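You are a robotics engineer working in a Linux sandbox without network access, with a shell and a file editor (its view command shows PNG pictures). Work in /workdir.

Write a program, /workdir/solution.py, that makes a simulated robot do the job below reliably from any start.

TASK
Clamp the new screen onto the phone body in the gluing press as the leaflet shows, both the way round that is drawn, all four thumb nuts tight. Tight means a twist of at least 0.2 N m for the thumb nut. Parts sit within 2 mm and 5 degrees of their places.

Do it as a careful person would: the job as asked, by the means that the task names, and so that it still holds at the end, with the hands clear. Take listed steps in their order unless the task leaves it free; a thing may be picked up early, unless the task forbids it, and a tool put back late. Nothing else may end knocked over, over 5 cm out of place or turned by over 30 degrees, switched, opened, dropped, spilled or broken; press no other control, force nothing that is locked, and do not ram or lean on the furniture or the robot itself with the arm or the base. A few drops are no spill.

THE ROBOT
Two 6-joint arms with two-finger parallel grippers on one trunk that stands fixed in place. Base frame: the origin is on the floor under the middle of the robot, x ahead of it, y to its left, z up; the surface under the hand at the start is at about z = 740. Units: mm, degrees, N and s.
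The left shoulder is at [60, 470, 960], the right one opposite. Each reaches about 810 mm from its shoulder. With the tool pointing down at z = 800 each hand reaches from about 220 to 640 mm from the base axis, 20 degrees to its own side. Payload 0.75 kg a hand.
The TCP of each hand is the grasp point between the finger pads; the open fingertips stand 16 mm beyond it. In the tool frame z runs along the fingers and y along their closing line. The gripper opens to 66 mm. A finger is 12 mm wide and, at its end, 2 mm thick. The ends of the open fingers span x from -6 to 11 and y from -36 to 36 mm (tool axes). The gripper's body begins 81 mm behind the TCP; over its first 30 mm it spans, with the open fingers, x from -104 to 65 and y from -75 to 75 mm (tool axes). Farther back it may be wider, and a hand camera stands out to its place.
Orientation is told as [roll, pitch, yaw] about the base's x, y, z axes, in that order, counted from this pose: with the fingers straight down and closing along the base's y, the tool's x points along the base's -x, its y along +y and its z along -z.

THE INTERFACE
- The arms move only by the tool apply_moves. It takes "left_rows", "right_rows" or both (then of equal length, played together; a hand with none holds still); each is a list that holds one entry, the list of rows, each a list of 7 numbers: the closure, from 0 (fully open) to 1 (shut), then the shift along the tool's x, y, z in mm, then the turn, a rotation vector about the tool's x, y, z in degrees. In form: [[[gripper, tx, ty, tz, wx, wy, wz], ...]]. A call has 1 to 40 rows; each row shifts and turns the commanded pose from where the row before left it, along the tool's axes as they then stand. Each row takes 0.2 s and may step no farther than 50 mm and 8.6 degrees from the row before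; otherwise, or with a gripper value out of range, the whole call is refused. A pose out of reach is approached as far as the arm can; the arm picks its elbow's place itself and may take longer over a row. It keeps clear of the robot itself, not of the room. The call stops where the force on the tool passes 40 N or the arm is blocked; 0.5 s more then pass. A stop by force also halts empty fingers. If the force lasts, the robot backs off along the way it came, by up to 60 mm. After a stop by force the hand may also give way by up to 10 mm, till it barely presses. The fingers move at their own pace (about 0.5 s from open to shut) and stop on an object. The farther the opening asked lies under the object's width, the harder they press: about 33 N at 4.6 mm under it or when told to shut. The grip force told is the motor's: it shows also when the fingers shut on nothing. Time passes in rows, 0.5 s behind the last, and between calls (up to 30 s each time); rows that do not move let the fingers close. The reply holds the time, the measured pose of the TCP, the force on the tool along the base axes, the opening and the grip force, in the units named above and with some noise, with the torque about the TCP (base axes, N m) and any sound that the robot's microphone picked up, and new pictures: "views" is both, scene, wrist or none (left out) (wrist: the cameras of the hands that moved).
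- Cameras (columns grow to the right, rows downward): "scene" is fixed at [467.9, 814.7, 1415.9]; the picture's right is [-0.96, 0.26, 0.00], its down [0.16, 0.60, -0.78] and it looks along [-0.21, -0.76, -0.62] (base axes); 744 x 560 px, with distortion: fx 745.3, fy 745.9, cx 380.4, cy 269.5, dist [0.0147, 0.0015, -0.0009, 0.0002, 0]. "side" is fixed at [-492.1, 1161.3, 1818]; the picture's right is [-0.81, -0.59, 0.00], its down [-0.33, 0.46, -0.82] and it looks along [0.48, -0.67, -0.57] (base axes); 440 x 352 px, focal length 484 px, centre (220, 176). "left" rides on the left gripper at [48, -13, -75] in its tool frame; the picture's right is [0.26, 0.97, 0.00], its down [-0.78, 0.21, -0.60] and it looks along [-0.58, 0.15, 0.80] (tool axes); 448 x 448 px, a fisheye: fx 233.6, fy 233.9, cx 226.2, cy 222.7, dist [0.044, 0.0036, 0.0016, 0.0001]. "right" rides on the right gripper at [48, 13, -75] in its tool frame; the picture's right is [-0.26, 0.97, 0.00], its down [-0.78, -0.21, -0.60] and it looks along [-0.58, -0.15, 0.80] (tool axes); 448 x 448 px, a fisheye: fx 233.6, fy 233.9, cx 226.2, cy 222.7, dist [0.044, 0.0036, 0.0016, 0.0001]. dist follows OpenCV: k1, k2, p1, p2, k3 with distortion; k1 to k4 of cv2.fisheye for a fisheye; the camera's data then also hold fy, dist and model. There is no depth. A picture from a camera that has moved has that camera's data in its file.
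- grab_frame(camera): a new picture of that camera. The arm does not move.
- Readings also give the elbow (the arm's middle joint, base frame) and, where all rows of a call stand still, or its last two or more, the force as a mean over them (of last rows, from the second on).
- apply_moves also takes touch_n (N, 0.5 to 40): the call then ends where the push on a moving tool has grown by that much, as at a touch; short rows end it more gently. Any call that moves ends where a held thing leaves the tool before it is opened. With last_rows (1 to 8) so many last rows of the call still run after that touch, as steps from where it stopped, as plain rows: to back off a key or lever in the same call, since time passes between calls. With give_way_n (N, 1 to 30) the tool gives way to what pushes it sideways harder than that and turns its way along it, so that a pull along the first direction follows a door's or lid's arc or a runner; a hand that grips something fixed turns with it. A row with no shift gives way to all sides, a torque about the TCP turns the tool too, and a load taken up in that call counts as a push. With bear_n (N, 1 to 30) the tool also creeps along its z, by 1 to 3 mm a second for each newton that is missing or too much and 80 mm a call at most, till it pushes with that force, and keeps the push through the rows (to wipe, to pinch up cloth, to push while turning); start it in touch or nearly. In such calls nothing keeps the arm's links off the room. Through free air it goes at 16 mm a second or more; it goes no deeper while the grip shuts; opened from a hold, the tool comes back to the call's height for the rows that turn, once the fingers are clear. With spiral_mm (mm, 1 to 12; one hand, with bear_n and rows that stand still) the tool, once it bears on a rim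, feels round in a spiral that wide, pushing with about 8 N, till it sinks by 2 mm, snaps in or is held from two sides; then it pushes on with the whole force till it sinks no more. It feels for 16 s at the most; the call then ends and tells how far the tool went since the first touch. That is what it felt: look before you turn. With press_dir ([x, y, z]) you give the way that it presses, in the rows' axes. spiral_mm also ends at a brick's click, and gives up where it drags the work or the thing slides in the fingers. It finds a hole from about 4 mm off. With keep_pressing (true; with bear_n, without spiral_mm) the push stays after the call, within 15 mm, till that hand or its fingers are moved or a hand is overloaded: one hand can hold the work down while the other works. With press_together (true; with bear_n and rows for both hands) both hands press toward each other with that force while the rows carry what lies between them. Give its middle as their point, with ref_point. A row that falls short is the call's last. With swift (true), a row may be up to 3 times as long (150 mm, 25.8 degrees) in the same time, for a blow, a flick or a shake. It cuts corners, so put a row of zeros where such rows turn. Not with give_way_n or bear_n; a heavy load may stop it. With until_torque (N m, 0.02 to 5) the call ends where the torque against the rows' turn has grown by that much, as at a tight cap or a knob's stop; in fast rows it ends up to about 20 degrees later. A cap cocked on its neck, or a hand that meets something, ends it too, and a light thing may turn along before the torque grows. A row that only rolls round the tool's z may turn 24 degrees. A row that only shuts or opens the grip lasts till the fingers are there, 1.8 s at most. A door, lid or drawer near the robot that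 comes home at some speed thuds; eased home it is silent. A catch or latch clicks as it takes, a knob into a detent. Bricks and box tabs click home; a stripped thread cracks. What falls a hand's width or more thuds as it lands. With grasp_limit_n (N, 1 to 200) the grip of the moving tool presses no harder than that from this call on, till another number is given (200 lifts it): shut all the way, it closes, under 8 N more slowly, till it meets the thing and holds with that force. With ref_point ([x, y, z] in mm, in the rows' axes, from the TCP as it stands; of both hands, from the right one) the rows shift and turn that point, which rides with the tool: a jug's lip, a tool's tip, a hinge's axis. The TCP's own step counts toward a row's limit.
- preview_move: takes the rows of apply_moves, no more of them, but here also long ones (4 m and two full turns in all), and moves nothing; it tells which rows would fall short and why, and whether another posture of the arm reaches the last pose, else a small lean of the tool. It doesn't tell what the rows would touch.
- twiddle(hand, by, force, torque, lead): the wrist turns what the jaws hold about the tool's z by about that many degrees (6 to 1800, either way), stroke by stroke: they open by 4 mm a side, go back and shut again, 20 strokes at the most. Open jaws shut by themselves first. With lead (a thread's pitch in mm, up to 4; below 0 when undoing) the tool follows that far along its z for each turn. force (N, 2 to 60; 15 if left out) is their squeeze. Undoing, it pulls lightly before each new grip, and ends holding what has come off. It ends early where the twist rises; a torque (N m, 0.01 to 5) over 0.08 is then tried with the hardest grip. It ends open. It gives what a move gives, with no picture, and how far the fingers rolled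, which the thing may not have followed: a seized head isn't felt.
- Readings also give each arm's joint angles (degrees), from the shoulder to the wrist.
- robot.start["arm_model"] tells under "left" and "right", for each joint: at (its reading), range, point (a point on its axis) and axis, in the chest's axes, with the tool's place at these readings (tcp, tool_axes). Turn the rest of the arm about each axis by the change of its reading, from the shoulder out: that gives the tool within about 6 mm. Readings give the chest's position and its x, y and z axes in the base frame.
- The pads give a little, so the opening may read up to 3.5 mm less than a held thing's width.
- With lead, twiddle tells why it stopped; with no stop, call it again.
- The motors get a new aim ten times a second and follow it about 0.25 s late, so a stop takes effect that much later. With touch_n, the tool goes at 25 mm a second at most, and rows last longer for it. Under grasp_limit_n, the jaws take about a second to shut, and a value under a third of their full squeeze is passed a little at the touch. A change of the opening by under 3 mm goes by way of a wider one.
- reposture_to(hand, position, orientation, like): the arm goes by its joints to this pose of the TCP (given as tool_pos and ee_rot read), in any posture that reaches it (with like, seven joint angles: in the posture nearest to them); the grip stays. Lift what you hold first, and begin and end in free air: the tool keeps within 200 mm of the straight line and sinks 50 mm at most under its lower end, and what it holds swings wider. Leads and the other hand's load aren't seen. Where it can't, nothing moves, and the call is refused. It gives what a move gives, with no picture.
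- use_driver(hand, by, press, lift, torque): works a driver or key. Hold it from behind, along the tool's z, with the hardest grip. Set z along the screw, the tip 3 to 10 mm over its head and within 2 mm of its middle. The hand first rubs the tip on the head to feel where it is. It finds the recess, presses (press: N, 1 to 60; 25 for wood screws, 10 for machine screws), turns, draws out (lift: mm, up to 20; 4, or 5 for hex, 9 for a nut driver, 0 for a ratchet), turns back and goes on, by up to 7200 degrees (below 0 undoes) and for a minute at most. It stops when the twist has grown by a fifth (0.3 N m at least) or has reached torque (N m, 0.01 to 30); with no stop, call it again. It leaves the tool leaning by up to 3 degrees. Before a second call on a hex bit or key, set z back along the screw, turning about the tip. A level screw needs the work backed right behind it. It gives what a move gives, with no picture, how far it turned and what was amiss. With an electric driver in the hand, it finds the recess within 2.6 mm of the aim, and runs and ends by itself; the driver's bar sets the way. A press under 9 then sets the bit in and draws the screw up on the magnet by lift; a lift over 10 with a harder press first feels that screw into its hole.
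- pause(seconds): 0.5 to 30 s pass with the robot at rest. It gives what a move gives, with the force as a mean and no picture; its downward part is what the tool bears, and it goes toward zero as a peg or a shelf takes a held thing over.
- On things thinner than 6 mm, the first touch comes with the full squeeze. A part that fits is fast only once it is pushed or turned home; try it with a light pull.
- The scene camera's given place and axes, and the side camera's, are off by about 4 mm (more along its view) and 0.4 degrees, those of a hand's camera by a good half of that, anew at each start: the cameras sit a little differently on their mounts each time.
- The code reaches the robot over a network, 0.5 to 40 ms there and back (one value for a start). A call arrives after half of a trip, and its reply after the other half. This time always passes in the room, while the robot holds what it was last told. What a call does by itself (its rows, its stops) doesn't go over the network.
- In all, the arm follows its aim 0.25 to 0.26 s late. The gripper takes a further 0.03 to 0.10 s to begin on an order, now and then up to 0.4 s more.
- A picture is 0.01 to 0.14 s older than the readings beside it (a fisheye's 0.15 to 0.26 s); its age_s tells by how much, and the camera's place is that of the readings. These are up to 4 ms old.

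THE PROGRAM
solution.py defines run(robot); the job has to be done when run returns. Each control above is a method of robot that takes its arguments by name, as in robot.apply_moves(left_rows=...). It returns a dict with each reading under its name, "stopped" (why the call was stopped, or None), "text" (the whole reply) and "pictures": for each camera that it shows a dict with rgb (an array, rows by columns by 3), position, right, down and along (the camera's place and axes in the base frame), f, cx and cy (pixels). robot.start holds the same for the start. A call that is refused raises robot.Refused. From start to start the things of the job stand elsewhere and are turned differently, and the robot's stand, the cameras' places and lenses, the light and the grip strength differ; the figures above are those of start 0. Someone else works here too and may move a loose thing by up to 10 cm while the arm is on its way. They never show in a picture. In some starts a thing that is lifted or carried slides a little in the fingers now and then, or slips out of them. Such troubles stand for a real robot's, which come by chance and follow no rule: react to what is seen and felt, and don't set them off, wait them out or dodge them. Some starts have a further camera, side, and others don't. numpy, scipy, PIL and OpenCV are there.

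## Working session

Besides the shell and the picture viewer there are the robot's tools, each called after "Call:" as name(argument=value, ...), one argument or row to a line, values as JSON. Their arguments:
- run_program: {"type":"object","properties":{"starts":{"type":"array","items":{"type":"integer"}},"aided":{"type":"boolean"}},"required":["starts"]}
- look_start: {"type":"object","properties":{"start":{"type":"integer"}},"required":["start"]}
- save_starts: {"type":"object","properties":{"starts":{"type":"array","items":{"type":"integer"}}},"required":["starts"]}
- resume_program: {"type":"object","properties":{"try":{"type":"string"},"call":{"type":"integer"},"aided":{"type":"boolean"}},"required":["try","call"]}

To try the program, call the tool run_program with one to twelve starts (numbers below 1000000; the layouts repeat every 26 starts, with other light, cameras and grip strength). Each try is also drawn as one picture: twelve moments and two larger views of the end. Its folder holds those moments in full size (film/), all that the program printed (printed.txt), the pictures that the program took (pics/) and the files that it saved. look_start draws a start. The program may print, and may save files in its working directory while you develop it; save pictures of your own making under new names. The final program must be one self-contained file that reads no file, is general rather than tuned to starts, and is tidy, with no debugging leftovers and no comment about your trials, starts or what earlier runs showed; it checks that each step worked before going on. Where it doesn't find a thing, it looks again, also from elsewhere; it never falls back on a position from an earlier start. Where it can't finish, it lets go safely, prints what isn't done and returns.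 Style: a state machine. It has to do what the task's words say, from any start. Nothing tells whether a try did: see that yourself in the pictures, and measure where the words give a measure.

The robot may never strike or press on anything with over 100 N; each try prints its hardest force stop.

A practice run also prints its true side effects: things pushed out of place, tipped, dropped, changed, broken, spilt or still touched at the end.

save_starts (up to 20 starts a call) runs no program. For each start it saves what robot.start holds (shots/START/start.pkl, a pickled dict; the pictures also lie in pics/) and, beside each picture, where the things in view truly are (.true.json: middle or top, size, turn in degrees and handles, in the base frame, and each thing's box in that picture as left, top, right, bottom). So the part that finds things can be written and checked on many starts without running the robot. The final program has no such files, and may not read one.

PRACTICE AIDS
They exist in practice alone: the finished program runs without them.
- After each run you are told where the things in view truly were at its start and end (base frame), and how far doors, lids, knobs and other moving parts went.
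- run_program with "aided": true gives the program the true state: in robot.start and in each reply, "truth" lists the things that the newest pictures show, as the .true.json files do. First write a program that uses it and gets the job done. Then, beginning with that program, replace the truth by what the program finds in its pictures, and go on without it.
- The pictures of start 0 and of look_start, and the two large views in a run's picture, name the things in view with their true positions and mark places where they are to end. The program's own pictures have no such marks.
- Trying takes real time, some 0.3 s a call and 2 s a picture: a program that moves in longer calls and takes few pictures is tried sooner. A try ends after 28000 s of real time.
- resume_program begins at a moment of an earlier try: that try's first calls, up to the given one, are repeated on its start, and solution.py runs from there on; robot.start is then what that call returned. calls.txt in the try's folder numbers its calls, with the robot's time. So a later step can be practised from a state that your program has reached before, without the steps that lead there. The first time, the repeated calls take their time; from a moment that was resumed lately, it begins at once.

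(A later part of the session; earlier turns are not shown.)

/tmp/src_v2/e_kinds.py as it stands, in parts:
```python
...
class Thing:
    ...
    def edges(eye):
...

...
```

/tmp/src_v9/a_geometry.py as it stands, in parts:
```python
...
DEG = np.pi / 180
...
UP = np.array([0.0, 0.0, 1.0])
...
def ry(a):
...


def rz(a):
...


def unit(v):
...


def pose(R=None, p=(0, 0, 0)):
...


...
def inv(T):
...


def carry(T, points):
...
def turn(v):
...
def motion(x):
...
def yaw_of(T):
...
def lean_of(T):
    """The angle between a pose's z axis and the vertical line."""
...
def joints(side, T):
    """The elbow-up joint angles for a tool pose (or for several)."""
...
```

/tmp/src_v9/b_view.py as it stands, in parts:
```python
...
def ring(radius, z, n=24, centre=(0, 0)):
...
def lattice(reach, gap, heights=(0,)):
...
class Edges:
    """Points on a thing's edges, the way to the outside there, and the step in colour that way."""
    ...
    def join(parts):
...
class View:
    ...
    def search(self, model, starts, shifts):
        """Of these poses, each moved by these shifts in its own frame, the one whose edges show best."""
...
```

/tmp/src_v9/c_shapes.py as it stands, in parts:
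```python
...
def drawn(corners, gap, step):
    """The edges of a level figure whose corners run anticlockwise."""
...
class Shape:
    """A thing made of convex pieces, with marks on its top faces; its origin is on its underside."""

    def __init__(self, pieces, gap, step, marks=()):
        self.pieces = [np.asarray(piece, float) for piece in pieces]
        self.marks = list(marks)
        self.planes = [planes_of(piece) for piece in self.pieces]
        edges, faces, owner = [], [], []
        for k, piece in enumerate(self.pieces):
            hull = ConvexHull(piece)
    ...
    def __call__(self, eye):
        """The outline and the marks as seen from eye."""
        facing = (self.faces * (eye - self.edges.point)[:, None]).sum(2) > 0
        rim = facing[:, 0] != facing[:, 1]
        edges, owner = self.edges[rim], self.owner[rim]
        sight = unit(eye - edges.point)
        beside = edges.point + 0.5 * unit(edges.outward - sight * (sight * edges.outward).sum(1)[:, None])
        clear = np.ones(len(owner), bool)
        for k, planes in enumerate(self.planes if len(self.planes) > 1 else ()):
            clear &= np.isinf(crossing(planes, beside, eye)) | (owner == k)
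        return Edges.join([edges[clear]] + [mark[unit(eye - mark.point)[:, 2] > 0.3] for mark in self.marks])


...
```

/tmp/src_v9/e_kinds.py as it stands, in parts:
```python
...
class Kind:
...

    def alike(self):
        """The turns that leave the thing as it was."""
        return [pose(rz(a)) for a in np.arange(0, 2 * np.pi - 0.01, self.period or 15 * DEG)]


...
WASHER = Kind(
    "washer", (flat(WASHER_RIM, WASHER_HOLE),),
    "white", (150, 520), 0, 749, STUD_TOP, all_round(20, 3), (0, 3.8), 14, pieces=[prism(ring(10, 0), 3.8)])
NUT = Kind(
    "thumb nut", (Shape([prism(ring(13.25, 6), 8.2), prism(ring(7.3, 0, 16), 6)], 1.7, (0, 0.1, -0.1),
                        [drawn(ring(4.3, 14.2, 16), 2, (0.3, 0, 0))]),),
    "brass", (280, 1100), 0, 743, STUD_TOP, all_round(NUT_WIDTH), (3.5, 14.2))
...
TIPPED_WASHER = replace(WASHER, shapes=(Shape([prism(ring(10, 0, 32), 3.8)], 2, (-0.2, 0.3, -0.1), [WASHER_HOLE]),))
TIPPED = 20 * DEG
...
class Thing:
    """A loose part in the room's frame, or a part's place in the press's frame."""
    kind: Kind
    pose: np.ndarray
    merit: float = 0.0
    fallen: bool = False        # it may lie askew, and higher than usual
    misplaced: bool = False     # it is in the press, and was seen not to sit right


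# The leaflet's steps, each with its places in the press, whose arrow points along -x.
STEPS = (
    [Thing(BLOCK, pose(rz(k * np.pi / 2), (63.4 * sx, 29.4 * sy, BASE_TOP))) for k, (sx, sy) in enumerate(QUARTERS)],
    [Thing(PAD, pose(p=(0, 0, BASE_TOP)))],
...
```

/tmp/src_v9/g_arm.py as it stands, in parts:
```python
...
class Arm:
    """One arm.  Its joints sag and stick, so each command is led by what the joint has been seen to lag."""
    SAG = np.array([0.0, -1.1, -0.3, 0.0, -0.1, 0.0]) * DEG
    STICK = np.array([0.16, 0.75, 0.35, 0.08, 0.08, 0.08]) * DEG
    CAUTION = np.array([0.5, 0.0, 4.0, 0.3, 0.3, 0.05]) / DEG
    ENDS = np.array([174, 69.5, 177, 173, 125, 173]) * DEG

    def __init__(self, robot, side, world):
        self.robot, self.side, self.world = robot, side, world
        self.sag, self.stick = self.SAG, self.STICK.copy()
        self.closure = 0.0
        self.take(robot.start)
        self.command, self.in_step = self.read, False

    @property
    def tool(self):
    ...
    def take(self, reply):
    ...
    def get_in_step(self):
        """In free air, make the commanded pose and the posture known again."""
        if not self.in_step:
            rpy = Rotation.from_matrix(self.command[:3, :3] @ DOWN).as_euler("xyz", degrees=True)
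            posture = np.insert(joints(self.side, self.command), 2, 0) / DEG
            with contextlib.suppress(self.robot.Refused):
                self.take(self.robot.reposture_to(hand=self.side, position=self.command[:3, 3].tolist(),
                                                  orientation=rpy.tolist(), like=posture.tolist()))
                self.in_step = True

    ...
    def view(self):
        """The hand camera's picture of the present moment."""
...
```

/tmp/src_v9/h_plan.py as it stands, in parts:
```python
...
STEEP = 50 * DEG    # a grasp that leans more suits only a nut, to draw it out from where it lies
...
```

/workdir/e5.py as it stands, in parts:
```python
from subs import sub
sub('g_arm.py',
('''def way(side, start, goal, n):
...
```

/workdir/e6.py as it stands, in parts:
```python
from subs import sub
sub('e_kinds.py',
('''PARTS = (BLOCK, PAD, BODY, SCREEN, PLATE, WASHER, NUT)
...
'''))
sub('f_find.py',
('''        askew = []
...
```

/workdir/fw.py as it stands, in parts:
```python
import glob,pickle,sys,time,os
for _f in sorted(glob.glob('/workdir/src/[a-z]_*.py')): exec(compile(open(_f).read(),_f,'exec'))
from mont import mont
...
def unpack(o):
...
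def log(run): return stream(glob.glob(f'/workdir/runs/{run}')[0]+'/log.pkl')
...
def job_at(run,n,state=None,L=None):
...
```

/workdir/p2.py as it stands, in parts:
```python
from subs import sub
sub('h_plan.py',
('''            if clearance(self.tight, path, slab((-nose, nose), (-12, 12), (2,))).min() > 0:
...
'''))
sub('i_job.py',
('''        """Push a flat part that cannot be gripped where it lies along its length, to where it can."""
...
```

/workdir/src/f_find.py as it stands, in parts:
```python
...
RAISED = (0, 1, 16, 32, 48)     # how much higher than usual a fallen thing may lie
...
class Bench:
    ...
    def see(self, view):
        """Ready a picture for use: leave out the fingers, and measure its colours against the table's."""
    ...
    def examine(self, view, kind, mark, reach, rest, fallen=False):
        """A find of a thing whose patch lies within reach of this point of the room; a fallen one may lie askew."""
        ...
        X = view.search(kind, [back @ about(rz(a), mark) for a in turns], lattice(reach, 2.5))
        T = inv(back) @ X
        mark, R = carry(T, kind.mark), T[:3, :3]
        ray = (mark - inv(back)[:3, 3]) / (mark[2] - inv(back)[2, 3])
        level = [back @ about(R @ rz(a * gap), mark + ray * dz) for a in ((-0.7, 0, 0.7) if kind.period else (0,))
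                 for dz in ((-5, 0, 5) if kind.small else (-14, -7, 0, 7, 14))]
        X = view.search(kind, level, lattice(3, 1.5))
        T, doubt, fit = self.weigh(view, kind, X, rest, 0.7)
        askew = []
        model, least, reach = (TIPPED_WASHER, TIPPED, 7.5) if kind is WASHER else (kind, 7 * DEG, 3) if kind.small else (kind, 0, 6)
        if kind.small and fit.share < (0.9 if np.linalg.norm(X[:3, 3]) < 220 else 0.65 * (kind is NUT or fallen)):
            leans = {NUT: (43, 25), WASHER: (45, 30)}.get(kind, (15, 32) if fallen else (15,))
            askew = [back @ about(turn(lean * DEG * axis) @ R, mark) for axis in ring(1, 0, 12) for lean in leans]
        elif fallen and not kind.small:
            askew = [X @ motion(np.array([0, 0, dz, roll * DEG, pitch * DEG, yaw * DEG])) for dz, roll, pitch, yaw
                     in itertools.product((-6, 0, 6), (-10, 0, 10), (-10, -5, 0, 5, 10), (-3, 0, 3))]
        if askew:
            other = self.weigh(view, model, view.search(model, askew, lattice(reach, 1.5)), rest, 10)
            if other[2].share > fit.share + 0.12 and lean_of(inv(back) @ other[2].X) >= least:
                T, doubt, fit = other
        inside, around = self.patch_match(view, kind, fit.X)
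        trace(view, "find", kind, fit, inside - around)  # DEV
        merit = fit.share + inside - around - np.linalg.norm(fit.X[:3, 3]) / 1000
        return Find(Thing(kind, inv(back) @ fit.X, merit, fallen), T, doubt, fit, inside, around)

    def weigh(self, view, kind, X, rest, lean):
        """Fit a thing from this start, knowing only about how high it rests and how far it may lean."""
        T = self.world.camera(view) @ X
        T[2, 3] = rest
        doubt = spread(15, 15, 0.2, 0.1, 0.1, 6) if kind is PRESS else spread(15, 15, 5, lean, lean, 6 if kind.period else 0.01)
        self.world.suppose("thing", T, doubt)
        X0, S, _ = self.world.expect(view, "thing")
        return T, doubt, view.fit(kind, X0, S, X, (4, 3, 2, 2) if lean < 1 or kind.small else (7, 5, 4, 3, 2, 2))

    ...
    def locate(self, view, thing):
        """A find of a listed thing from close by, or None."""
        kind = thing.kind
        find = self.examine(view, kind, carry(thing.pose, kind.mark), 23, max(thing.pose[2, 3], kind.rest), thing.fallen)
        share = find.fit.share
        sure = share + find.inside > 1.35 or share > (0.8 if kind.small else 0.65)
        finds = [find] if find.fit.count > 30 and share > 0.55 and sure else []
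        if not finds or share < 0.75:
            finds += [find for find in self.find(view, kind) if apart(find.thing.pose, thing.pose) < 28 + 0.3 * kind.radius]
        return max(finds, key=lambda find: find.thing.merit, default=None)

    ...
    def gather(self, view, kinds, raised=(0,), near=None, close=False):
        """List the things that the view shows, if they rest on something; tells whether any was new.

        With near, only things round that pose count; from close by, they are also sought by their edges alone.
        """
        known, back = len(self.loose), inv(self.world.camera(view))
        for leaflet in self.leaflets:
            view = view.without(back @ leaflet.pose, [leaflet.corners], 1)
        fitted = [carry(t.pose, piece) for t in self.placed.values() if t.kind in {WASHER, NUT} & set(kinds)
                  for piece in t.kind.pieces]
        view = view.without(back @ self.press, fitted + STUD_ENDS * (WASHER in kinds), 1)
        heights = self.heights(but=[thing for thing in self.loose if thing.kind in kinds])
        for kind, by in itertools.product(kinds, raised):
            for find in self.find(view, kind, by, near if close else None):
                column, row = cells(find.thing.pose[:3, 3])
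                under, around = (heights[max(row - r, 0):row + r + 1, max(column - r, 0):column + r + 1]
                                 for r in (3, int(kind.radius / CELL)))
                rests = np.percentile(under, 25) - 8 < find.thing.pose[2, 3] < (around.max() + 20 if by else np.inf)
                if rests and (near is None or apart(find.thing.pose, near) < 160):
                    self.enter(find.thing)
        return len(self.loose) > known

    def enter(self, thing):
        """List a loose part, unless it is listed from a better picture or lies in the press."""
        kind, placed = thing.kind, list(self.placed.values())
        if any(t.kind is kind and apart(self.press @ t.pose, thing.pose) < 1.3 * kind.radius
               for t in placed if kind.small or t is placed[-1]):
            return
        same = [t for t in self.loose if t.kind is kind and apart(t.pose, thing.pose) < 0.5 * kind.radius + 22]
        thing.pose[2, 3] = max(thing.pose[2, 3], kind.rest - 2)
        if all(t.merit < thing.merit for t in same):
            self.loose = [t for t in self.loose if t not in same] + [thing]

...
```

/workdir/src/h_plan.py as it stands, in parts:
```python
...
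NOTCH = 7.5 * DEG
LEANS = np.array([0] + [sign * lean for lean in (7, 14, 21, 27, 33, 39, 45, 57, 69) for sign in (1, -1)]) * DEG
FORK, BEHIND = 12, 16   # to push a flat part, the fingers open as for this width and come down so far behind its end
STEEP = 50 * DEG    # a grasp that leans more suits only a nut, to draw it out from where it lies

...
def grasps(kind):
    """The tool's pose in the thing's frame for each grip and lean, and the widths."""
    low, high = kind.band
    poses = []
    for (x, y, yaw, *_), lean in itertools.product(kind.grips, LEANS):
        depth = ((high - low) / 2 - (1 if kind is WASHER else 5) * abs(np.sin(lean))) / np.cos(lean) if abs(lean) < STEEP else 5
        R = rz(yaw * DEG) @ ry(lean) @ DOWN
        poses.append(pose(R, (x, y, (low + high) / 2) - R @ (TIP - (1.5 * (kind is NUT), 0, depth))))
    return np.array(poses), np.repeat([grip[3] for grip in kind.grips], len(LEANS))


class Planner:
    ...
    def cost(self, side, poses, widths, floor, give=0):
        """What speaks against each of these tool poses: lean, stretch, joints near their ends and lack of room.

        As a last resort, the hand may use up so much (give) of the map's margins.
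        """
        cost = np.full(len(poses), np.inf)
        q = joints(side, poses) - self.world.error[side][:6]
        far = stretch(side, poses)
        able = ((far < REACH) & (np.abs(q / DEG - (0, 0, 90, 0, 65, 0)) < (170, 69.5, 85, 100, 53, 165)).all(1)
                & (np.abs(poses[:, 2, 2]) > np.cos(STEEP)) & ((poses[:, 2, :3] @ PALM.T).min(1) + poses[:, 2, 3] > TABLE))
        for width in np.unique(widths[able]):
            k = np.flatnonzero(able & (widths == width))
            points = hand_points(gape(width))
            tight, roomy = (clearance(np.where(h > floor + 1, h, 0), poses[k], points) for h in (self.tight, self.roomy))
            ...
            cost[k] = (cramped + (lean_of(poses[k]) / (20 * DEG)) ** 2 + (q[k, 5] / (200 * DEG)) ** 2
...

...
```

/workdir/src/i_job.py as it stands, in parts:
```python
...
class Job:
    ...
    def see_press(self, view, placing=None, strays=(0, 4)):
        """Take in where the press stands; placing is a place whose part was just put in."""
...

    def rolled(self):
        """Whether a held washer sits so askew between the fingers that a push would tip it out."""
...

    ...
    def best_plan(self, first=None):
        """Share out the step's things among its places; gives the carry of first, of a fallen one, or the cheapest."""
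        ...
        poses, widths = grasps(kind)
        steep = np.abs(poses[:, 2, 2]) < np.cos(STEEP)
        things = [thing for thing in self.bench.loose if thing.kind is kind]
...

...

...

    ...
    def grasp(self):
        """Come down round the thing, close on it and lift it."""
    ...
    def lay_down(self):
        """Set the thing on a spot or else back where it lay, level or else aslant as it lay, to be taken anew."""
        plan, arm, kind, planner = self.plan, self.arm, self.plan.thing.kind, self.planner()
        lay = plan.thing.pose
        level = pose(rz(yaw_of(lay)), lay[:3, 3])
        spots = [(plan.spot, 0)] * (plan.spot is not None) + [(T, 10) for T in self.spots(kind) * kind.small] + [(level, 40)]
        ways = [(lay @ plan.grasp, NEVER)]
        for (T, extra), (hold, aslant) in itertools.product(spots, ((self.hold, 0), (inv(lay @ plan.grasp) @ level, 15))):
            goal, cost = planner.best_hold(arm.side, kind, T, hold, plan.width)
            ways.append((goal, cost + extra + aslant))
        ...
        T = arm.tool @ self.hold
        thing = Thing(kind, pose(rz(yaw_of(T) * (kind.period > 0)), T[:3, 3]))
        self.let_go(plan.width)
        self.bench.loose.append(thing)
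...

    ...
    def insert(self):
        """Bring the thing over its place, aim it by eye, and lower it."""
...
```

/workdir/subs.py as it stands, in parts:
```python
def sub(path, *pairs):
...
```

```bash
cd /workdir && cat > /tmp/p3.py <<'EOF'
import sys; sys.path.insert(0,'/workdir')
from subs import sub
sub('g_arm.py',
("""            posture = np.insert(joints(self.side, self.command), 2, 0) / DEG
""","""            posture = np.insert(joints(self.side, self.command) * self.SENSES[self.side], 2, 0) / DEG
"""),
("""    ENDS = np.array([174, 69.5, 177, 173, 125, 173]) * DEG
""","""    ENDS = np.array([174, 69.5, 177, 173, 125, 173]) * DEG
    SENSES = {"left": (-1, 1, 1, -1, 1, -1), "right": (1, 1, 1, 1, 1, 1)}   # how the robot counts each joint
"""))
sub('c_shapes.py',
("with marks on its top faces; its origin is on its underside.","with marks on its top faces or its underside, where its origin is."),
("""        return Edges.join([edges[clear]] + [mark[unit(eye - mark.point)[:, 2] > 0.3] for mark in self.marks])
""","""        marks = [mark[unit(eye - mark.point)[:, 2] * np.where(mark.point[:, 2] > 0, 1, -1) > 0.3] for mark in self.marks]
        return Edges.join([edges[clear]] + marks)
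"""))
sub('e_kinds.py',
("[drawn(ring(4.3, 14.2, 16), 2, (0.3, 0, 0))]),),","[drawn(ring(4.3, z, 16), 2, (0.3, 0, 0)) for z in (0, 14.2)]),),"),
('''    def alike(self):''','''    def perch(self, T):
        """How far the origin of a thing that has toppled over lies above what it rests on."""
        return T[2, 3] - carry(T, self.corners)[:, 2].min() if T[2, 2] < 0.5 else 0.0

    def alike(self):'''))
sub('f_find.py',
("""        askew = []
        model, least, reach = (TIPPED_WASHER, TIPPED, 7.5) if kind is WASHER else (kind, 7 * DEG, 3) if kind.small else (kind, 0, 6)
        if kind.small and fit.share < (0.9 if np.linalg.norm(X[:3, 3]) < 220 else 0.65 * (kind is NUT or fallen)):
            leans = {NUT: (43, 25), WASHER: (45, 30)}.get(kind, (15, 32) if fallen else (15,))
            askew = [back @ about(turn(lean * DEG * axis) @ R, mark) for axis in ring(1, 0, 12) for lean in leans]
        elif fallen and not kind.small:
            askew = [X @ motion(np.array([0, 0, dz, roll * DEG, pitch * DEG, yaw * DEG])) for dz, roll, pitch, yaw
                     in itertools.product((-6, 0, 6), (-10, 0, 10), (-10, -5, 0, 5, 10), (-3, 0, 3))]
        if askew:
            other = self.weigh(view, model, view.search(model, askew, lattice(reach, 1.5)), rest, 10)
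            if other[2].share > fit.share + 0.12 and lean_of(inv(back) @ other[2].X) >= least:
                T, doubt, fit = other
""","""        model, least, reach = (TIPPED_WASHER, TIPPED, 7.5) if kind is WASHER else (kind, 7 * DEG, 3) if kind.small else (kind, 0, 6)
        tilted = lambda *leans: [back @ about(turn(lean * DEG * axis) @ R, mark) for axis in ring(1, 0, 12) for lean in leans]
        askew, shifts, to_beat = [], lattice(reach, 1.5), fit.share + 0.12
        if kind.small and fit.share < (0.9 if np.linalg.norm(X[:3, 3]) < 220 else 0.65 * (kind is NUT or fallen)):
            askew = [(tilted(*{NUT: (43, 25), WASHER: (45, 30)}.get(kind, (15, 32) if fallen else (15,))), shifts)]
            if kind is NUT:
                askew += [(starts, lattice(7.5, 1.5, np.arange(-9, 10, 1.5))) for starts in (tilted(90), tilted(180)[:1])]
        elif fallen and not kind.small:
            askew = [([X @ motion(np.array([0, 0, dz, roll * DEG, pitch * DEG, yaw * DEG])) for dz, roll, pitch, yaw
                       in itertools.product((-6, 0, 6), (-10, 0, 10), (-10, -5, 0, 5, 10), (-3, 0, 3))], shifts)]
        for starts, shifts in askew:
            other = self.weigh(view, model, view.search(model, starts, shifts), rest, 10)
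            if other[2].share > to_beat and (inv(back) @ other[2].X)[2, 2] <= np.cos(least):
                T, doubt, fit = other
                to_beat = fit.share + 0.05
"""),
("""        T[2, 3] = rest
""","""        T[2, 3] = rest + kind.perch(T)
"""),
("""        kind = thing.kind
        find = self.examine(view, kind, carry(thing.pose, kind.mark), 23, max(thing.pose[2, 3], kind.rest), thing.fallen)
""","""        kind = thing.kind
        find = self.examine(view, kind, carry(thing.pose, kind.mark), 23, max(thing.footing, kind.rest), thing.fallen)
"""),
("np.percentile(under, 25) - 8 < find.thing.pose[2, 3] < ","np.percentile(under, 25) - 8 < find.thing.footing < "),
("""        thing.pose[2, 3] = max(thing.pose[2, 3], kind.rest - 2)
""","""        thing.pose[2, 3] += max(kind.rest - 2 - thing.footing, 0)
"""))
sub('e_kinds.py',
("""    misplaced: bool = False     # it is in the press, and was seen not to sit right
""","""    misplaced: bool = False     # it is in the press, and was seen not to sit right

    @property
    def footing(self):
        return self.pose[2, 3] - self.kind.perch(self.pose)
"""))
sub('h_plan.py',
("39, 45, 57, 69) for","39, 45, 57, 69, 135) for"),
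("a grasp that leans more suits only a nut, to draw it out from where it lies","a grasp that leans more suits only a nut, to draw it out or to right it"),
("""        depth = ((high - low) / 2 - (1 if kind is WASHER else 5) * abs(np.sin(lean))) / np.cos(lean) if abs(lean) < STEEP else 5
""","""        sin, cos = np.abs([np.sin(lean), np.cos(lean)])
        depth = ((high - low) / 2 - (1 if kind is WASHER else 5) * sin) / cos if cos > np.cos(STEEP) else 5
"""),
("(np.abs(poses[:, 2, 2]) > np.cos(STEEP)) & (","(-poses[:, 2, 2] > np.cos(STEEP)) & ("))
sub('i_job.py',
("steep = np.abs(poses[:, 2, 2]) < np.cos(STEEP)","steep = -poses[:, 2, 2] < np.cos(STEEP)"),
('''    def rolled(self):''','''    def righted(self):
        """A hold for setting the thing down as near to upright as the hand can lean."""
        pitch = np.arctan2(self.hold[0, 2], -self.hold[2, 2])
        hold = pose(ry(pitch - np.clip(pitch, -39 * DEG, 39 * DEG)) @ self.hold[:3, :3], self.hold[:3, 3])
        return hold @ pose(p=carry(inv(hold) @ self.hold, self.plan.thing.kind.corners)[:, 2].min() * UP)

    def rolled(self):'''),
('''level or else aslant as it lay, to be taken anew."""''','''level, nearly so or as it lay, to be taken anew."""'''),
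("""        level = pose(rz(yaw_of(lay)), lay[:3, 3])
""","""        level = pose(rz(yaw_of(lay)), (*lay[:2, 3], plan.thing.footing))
"""),
("""        for (T, extra), (hold, aslant) in itertools.product(spots, ((self.hold, 0), (inv(lay @ plan.grasp) @ level, 15))):
""","""        holds = (self.hold, 0), (self.righted(), 6), (inv(lay @ plan.grasp) @ level, 15 if lay[2, 2] > 0.5 else 100)
        for (T, extra), (hold, aslant) in itertools.product(spots, holds):
"""),
("""        thing = Thing(kind, pose(rz(yaw_of(T) * (kind.period > 0)), T[:3, 3]))
""","""        thing = Thing(kind, T if kind.perch(T) else pose(rz(yaw_of(T) * (kind.period > 0)), T[:3, 3]))
        self.setbacks += int(T[2, 2] < np.cos(20 * DEG))
"""))
EOF
python /tmp/p3.py && ./build.sh && cat > t124.py <<'EOF'
exec(open('fw.py').read())
r='026_start93';L=log(r)
for n in (667,673,769,784,789,795,810,815,817,832):
    J=job_at(r,n-1,'approach',L);s=list(L[n]['pictures'])[0];J.arm=J.arms[s];J.arm.take(unpack(L[n]));v=J.see();B=J.bench
    t0=time.time();f=B.locate(v,J.plan.thing)
    if not f: print(n,None);continue
    T=f.thing.pose;print(n,s,T[:3,3].round(1),T[:3,2],'%.2f %d %.2f %.2f  %.1fs'%(f.fit.share,f.fit.count,f.inside,f.around,time.time()-t0),end=' ')
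    th=J.plan.thing;th.pose=T;p=J.best_plan(th);G=T@p.grasp
    print(p.side,'cost %.1f grasp %.0f room %.0f'%(p.cost,np.arccos(-p.grasp[2,2])/DEG,lean_of(G)/DEG),'place' if p.place else 'spot', 'y_z %.2f'%G[2,1])
    if n==667:
        J.plan=p;J.arm=J.arms[p.side];J.hold=inv(p.grasp);h=J.righted();print('   righted',J.hold[:3,2],h[:3,2],(inv(h)@J.hold)[:3,3])
for n in (663,664,665,668,669,670,671,674,675,676,677,678):
    J=job_at(r,n-1,'seek',L);s=list(L[n]['pictures'])[0];J.arm=J.arms[s];J.arm.take(unpack(L[n]));v=J.see();J.see_press(v);B=J.bench;B.loose=[]
    t0=time.time();B.gather(v,[NUT],RAISED,J.lost.pose,n in(663,664,668,669,674,675))
    print(n,[(t.pose[:3,3].round(),t.pose[:3,2].round(1),round(float(t.merit),2)) for t in B.loose],'%.1fs'%(time.time()-t0))
EOF
python t124.py | sed 's/array//g'
```

```text
667 None
673 left [369.2  33.4 746.7] [ 0.43 -0.9  -0.03] 0.75 53 0.98 0.00  0.3s right cost 21.7 grasp 69 room 27 spot y_z -0.26
769 left [367.2  36.  750.9] [ 0.46 -0.89  0.02] 0.81 65 0.99 0.00  0.2s right cost 21.2 grasp 69 room 25 spot y_z -0.26
784 left [369.6  34.7 747.6] [ 0.46 -0.89 -0.02] 0.83 58 0.96 0.00  0.2s right cost 21.3 grasp 69 room 27 spot y_z -0.26
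789 right [367.6  36.  747.7] [ 0.44 -0.89 -0.09] 0.89 62 0.85 0.00  0.2s right cost 22.0 grasp 69 room 30 spot y_z -0.27
795 left [369.1  33.4 745.6] [ 0.44 -0.9  -0.06] 0.81 56 0.98 0.00  0.2s right cost 21.8 grasp 69 room 29 spot y_z -0.26
810 left [367.8  32.8 747.7] [ 0.43 -0.9  -0.03] 0.85 58 0.95 0.00  0.2s right cost 21.4 grasp 69 room 27 spot y_z -0.26
815 right [368.4  38.4 750.8] [ 0.44 -0.89  0.04] 0.77 64 0.97 0.00  0.2s right cost 21.0 grasp 69 room 24 spot y_z -0.26
817 left [368.   33.6 747.3] [ 0.4  -0.91 -0.07] 0.83 60 0.99 0.00  0.2s right cost 21.8 grasp 69 room 29 spot y_z -0.26
832 left [369.6  34.3 747.9] [ 0.45 -0.89 -0.02] 0.80 57 0.96 0.00  0.2s right cost 21.3 grasp 69 room 27 spot y_z -0.26
663 [(([368.,  34., 754.]), ([ 0.4, -0.9, -0. ]), 1.64)] 1.3s
664 [(([368.,  35., 755.]), ([ 0.5, -0.9, -0. ]), 1.53)] 0.8s
665 [(([372.,  35., 754.]), ([ 0.4, -0.9, -0. ]), 1.69)] 1.4s
668 [(([369.,  34., 754.]), ([ 0.5, -0.9, -0. ]), 1.65)] 0.8s
669 [(([368.,  34., 754.]), ([ 0.5, -0.9, -0. ]), 1.57)] 0.8s
670 [(([372.,  33., 754.]), ([ 0.4, -0.9,  0. ]), 1.64)] 1.5s
671 [(([371.,  33., 755.]), ([ 0.5, -0.9, -0. ]), 1.56)] 1.5s
674 [(([369.,  34., 754.]), ([ 0.5, -0.9,  0. ]), 1.53)] 1.0s
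675 [(([369.,  35., 754.]), ([ 0.4, -0.9,  0.1]), 1.45)] 0.9s
676 [(([371.,  35., 754.]), ([ 0.4, -0.9, -0. ]), 1.67)] 1.6s
677 [] 1.0s
678 [(([377.,  37., 754.]), ([ 0.4, -0.9,  0.1]), 1.44)] 1.9s
```

```bash
cd /workdir; ls; wc -l src/*.py; cat build.sh
```

```text
build.sh
cam.py
dev.py
e1.py
e2.py
e3.py
e4.py
e5.py
e6.py
exp.py
exp_body.py
exp_ik.py
exp_nut.py
exp_shove.py
fit5.pkl
fit6.pkl
fw.py
lib
mkres.py
mont.py
p1.py
p2.py
pics
plot.py
replay.py
res.py
runs
seg.py
shots
show.py
show2.py
solution.py
src
st.py
start0
subs.py
t1.py
t10.py
t100.py
t101.py
t102.py
t103.py
t104.py
t105.py
t106.py
t107.py
t108.py
t109.py
t11.py
t110.py
t111.py
t112.py
t113.py
t114.py
t115.py
t116.py
t117.py
t118.py
t119.py
t12.py
t120.py
t121.py
t122.py
t123.py
t124.py
t13.py
t14.py
t15.py
t16.py
t17.py
t18.py
t19.py
t2.py
t20.py
t21.py
t22.py
t23.py
t24.py
t25.py
t26.py
t27.py
t28.py
t29.py
t3.py
t30.py
t31.py
t32.py
t33.py
t34.py
t35.py
t36.py
t37.py
t38.py
t39.py
t4.py
t40.py
t41.py
t42.py
t43.py
t44.py
t45.py
t46.py
t47.py
t48.py
t49.py
t5.py
t50.py
t51.py
t52.py
t53.py
t54.py
t55.py
t56.py
t57.py
t58.py
t59.py
t6.py
t60.py
t61.py
t62.py
t63.py
t64.py
t65.py
t66.py
t67.py
t68.py
t69.py
t7.py
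t70.py
t71.py
t72.py
t73.py
t74.py
t75.py
t76.py
t77.py
t78.py
t79.py
t8.py
t80.py
t81.py
t82.py
t83.py
t84.py
t85.py
t86.py
t87.py
t88.py
t89.py
t9.py
t90.py
t91.py
t92.py
t93.py
t94.py
t95.py
t96.py
t97.py
t98.py
t99.py
v
w17.pkl
z.py
   205 src/a_geometry.py
   206 src/b_view.py
    93 src/c_shapes.py
    93 src/d_world.py
   174 src/e_kinds.py
   294 src/f_find.py
   216 src/g_arm.py
   153 src/h_plan.py
   729 src/i_job.py
  2163 total
#!/bin/bash
# build.sh [experiment files]: dev build; build.sh final: strips dev lines
cd /workdir
if [ "$1" = final ]; then cat src/[a-z]_*.py | grep -v '# DEV' > solution.py
else (cat src/[a-z]_*.py; echo; echo "_ALL_STEPS = STEPS"; [ -n "$1" ] && cat "$@"; cat dev.py) > solution.py; fi
python -m pyflakes solution.py 2>/dev/null; python -c "import ast;ast.parse(open('solution.py').read())"
```

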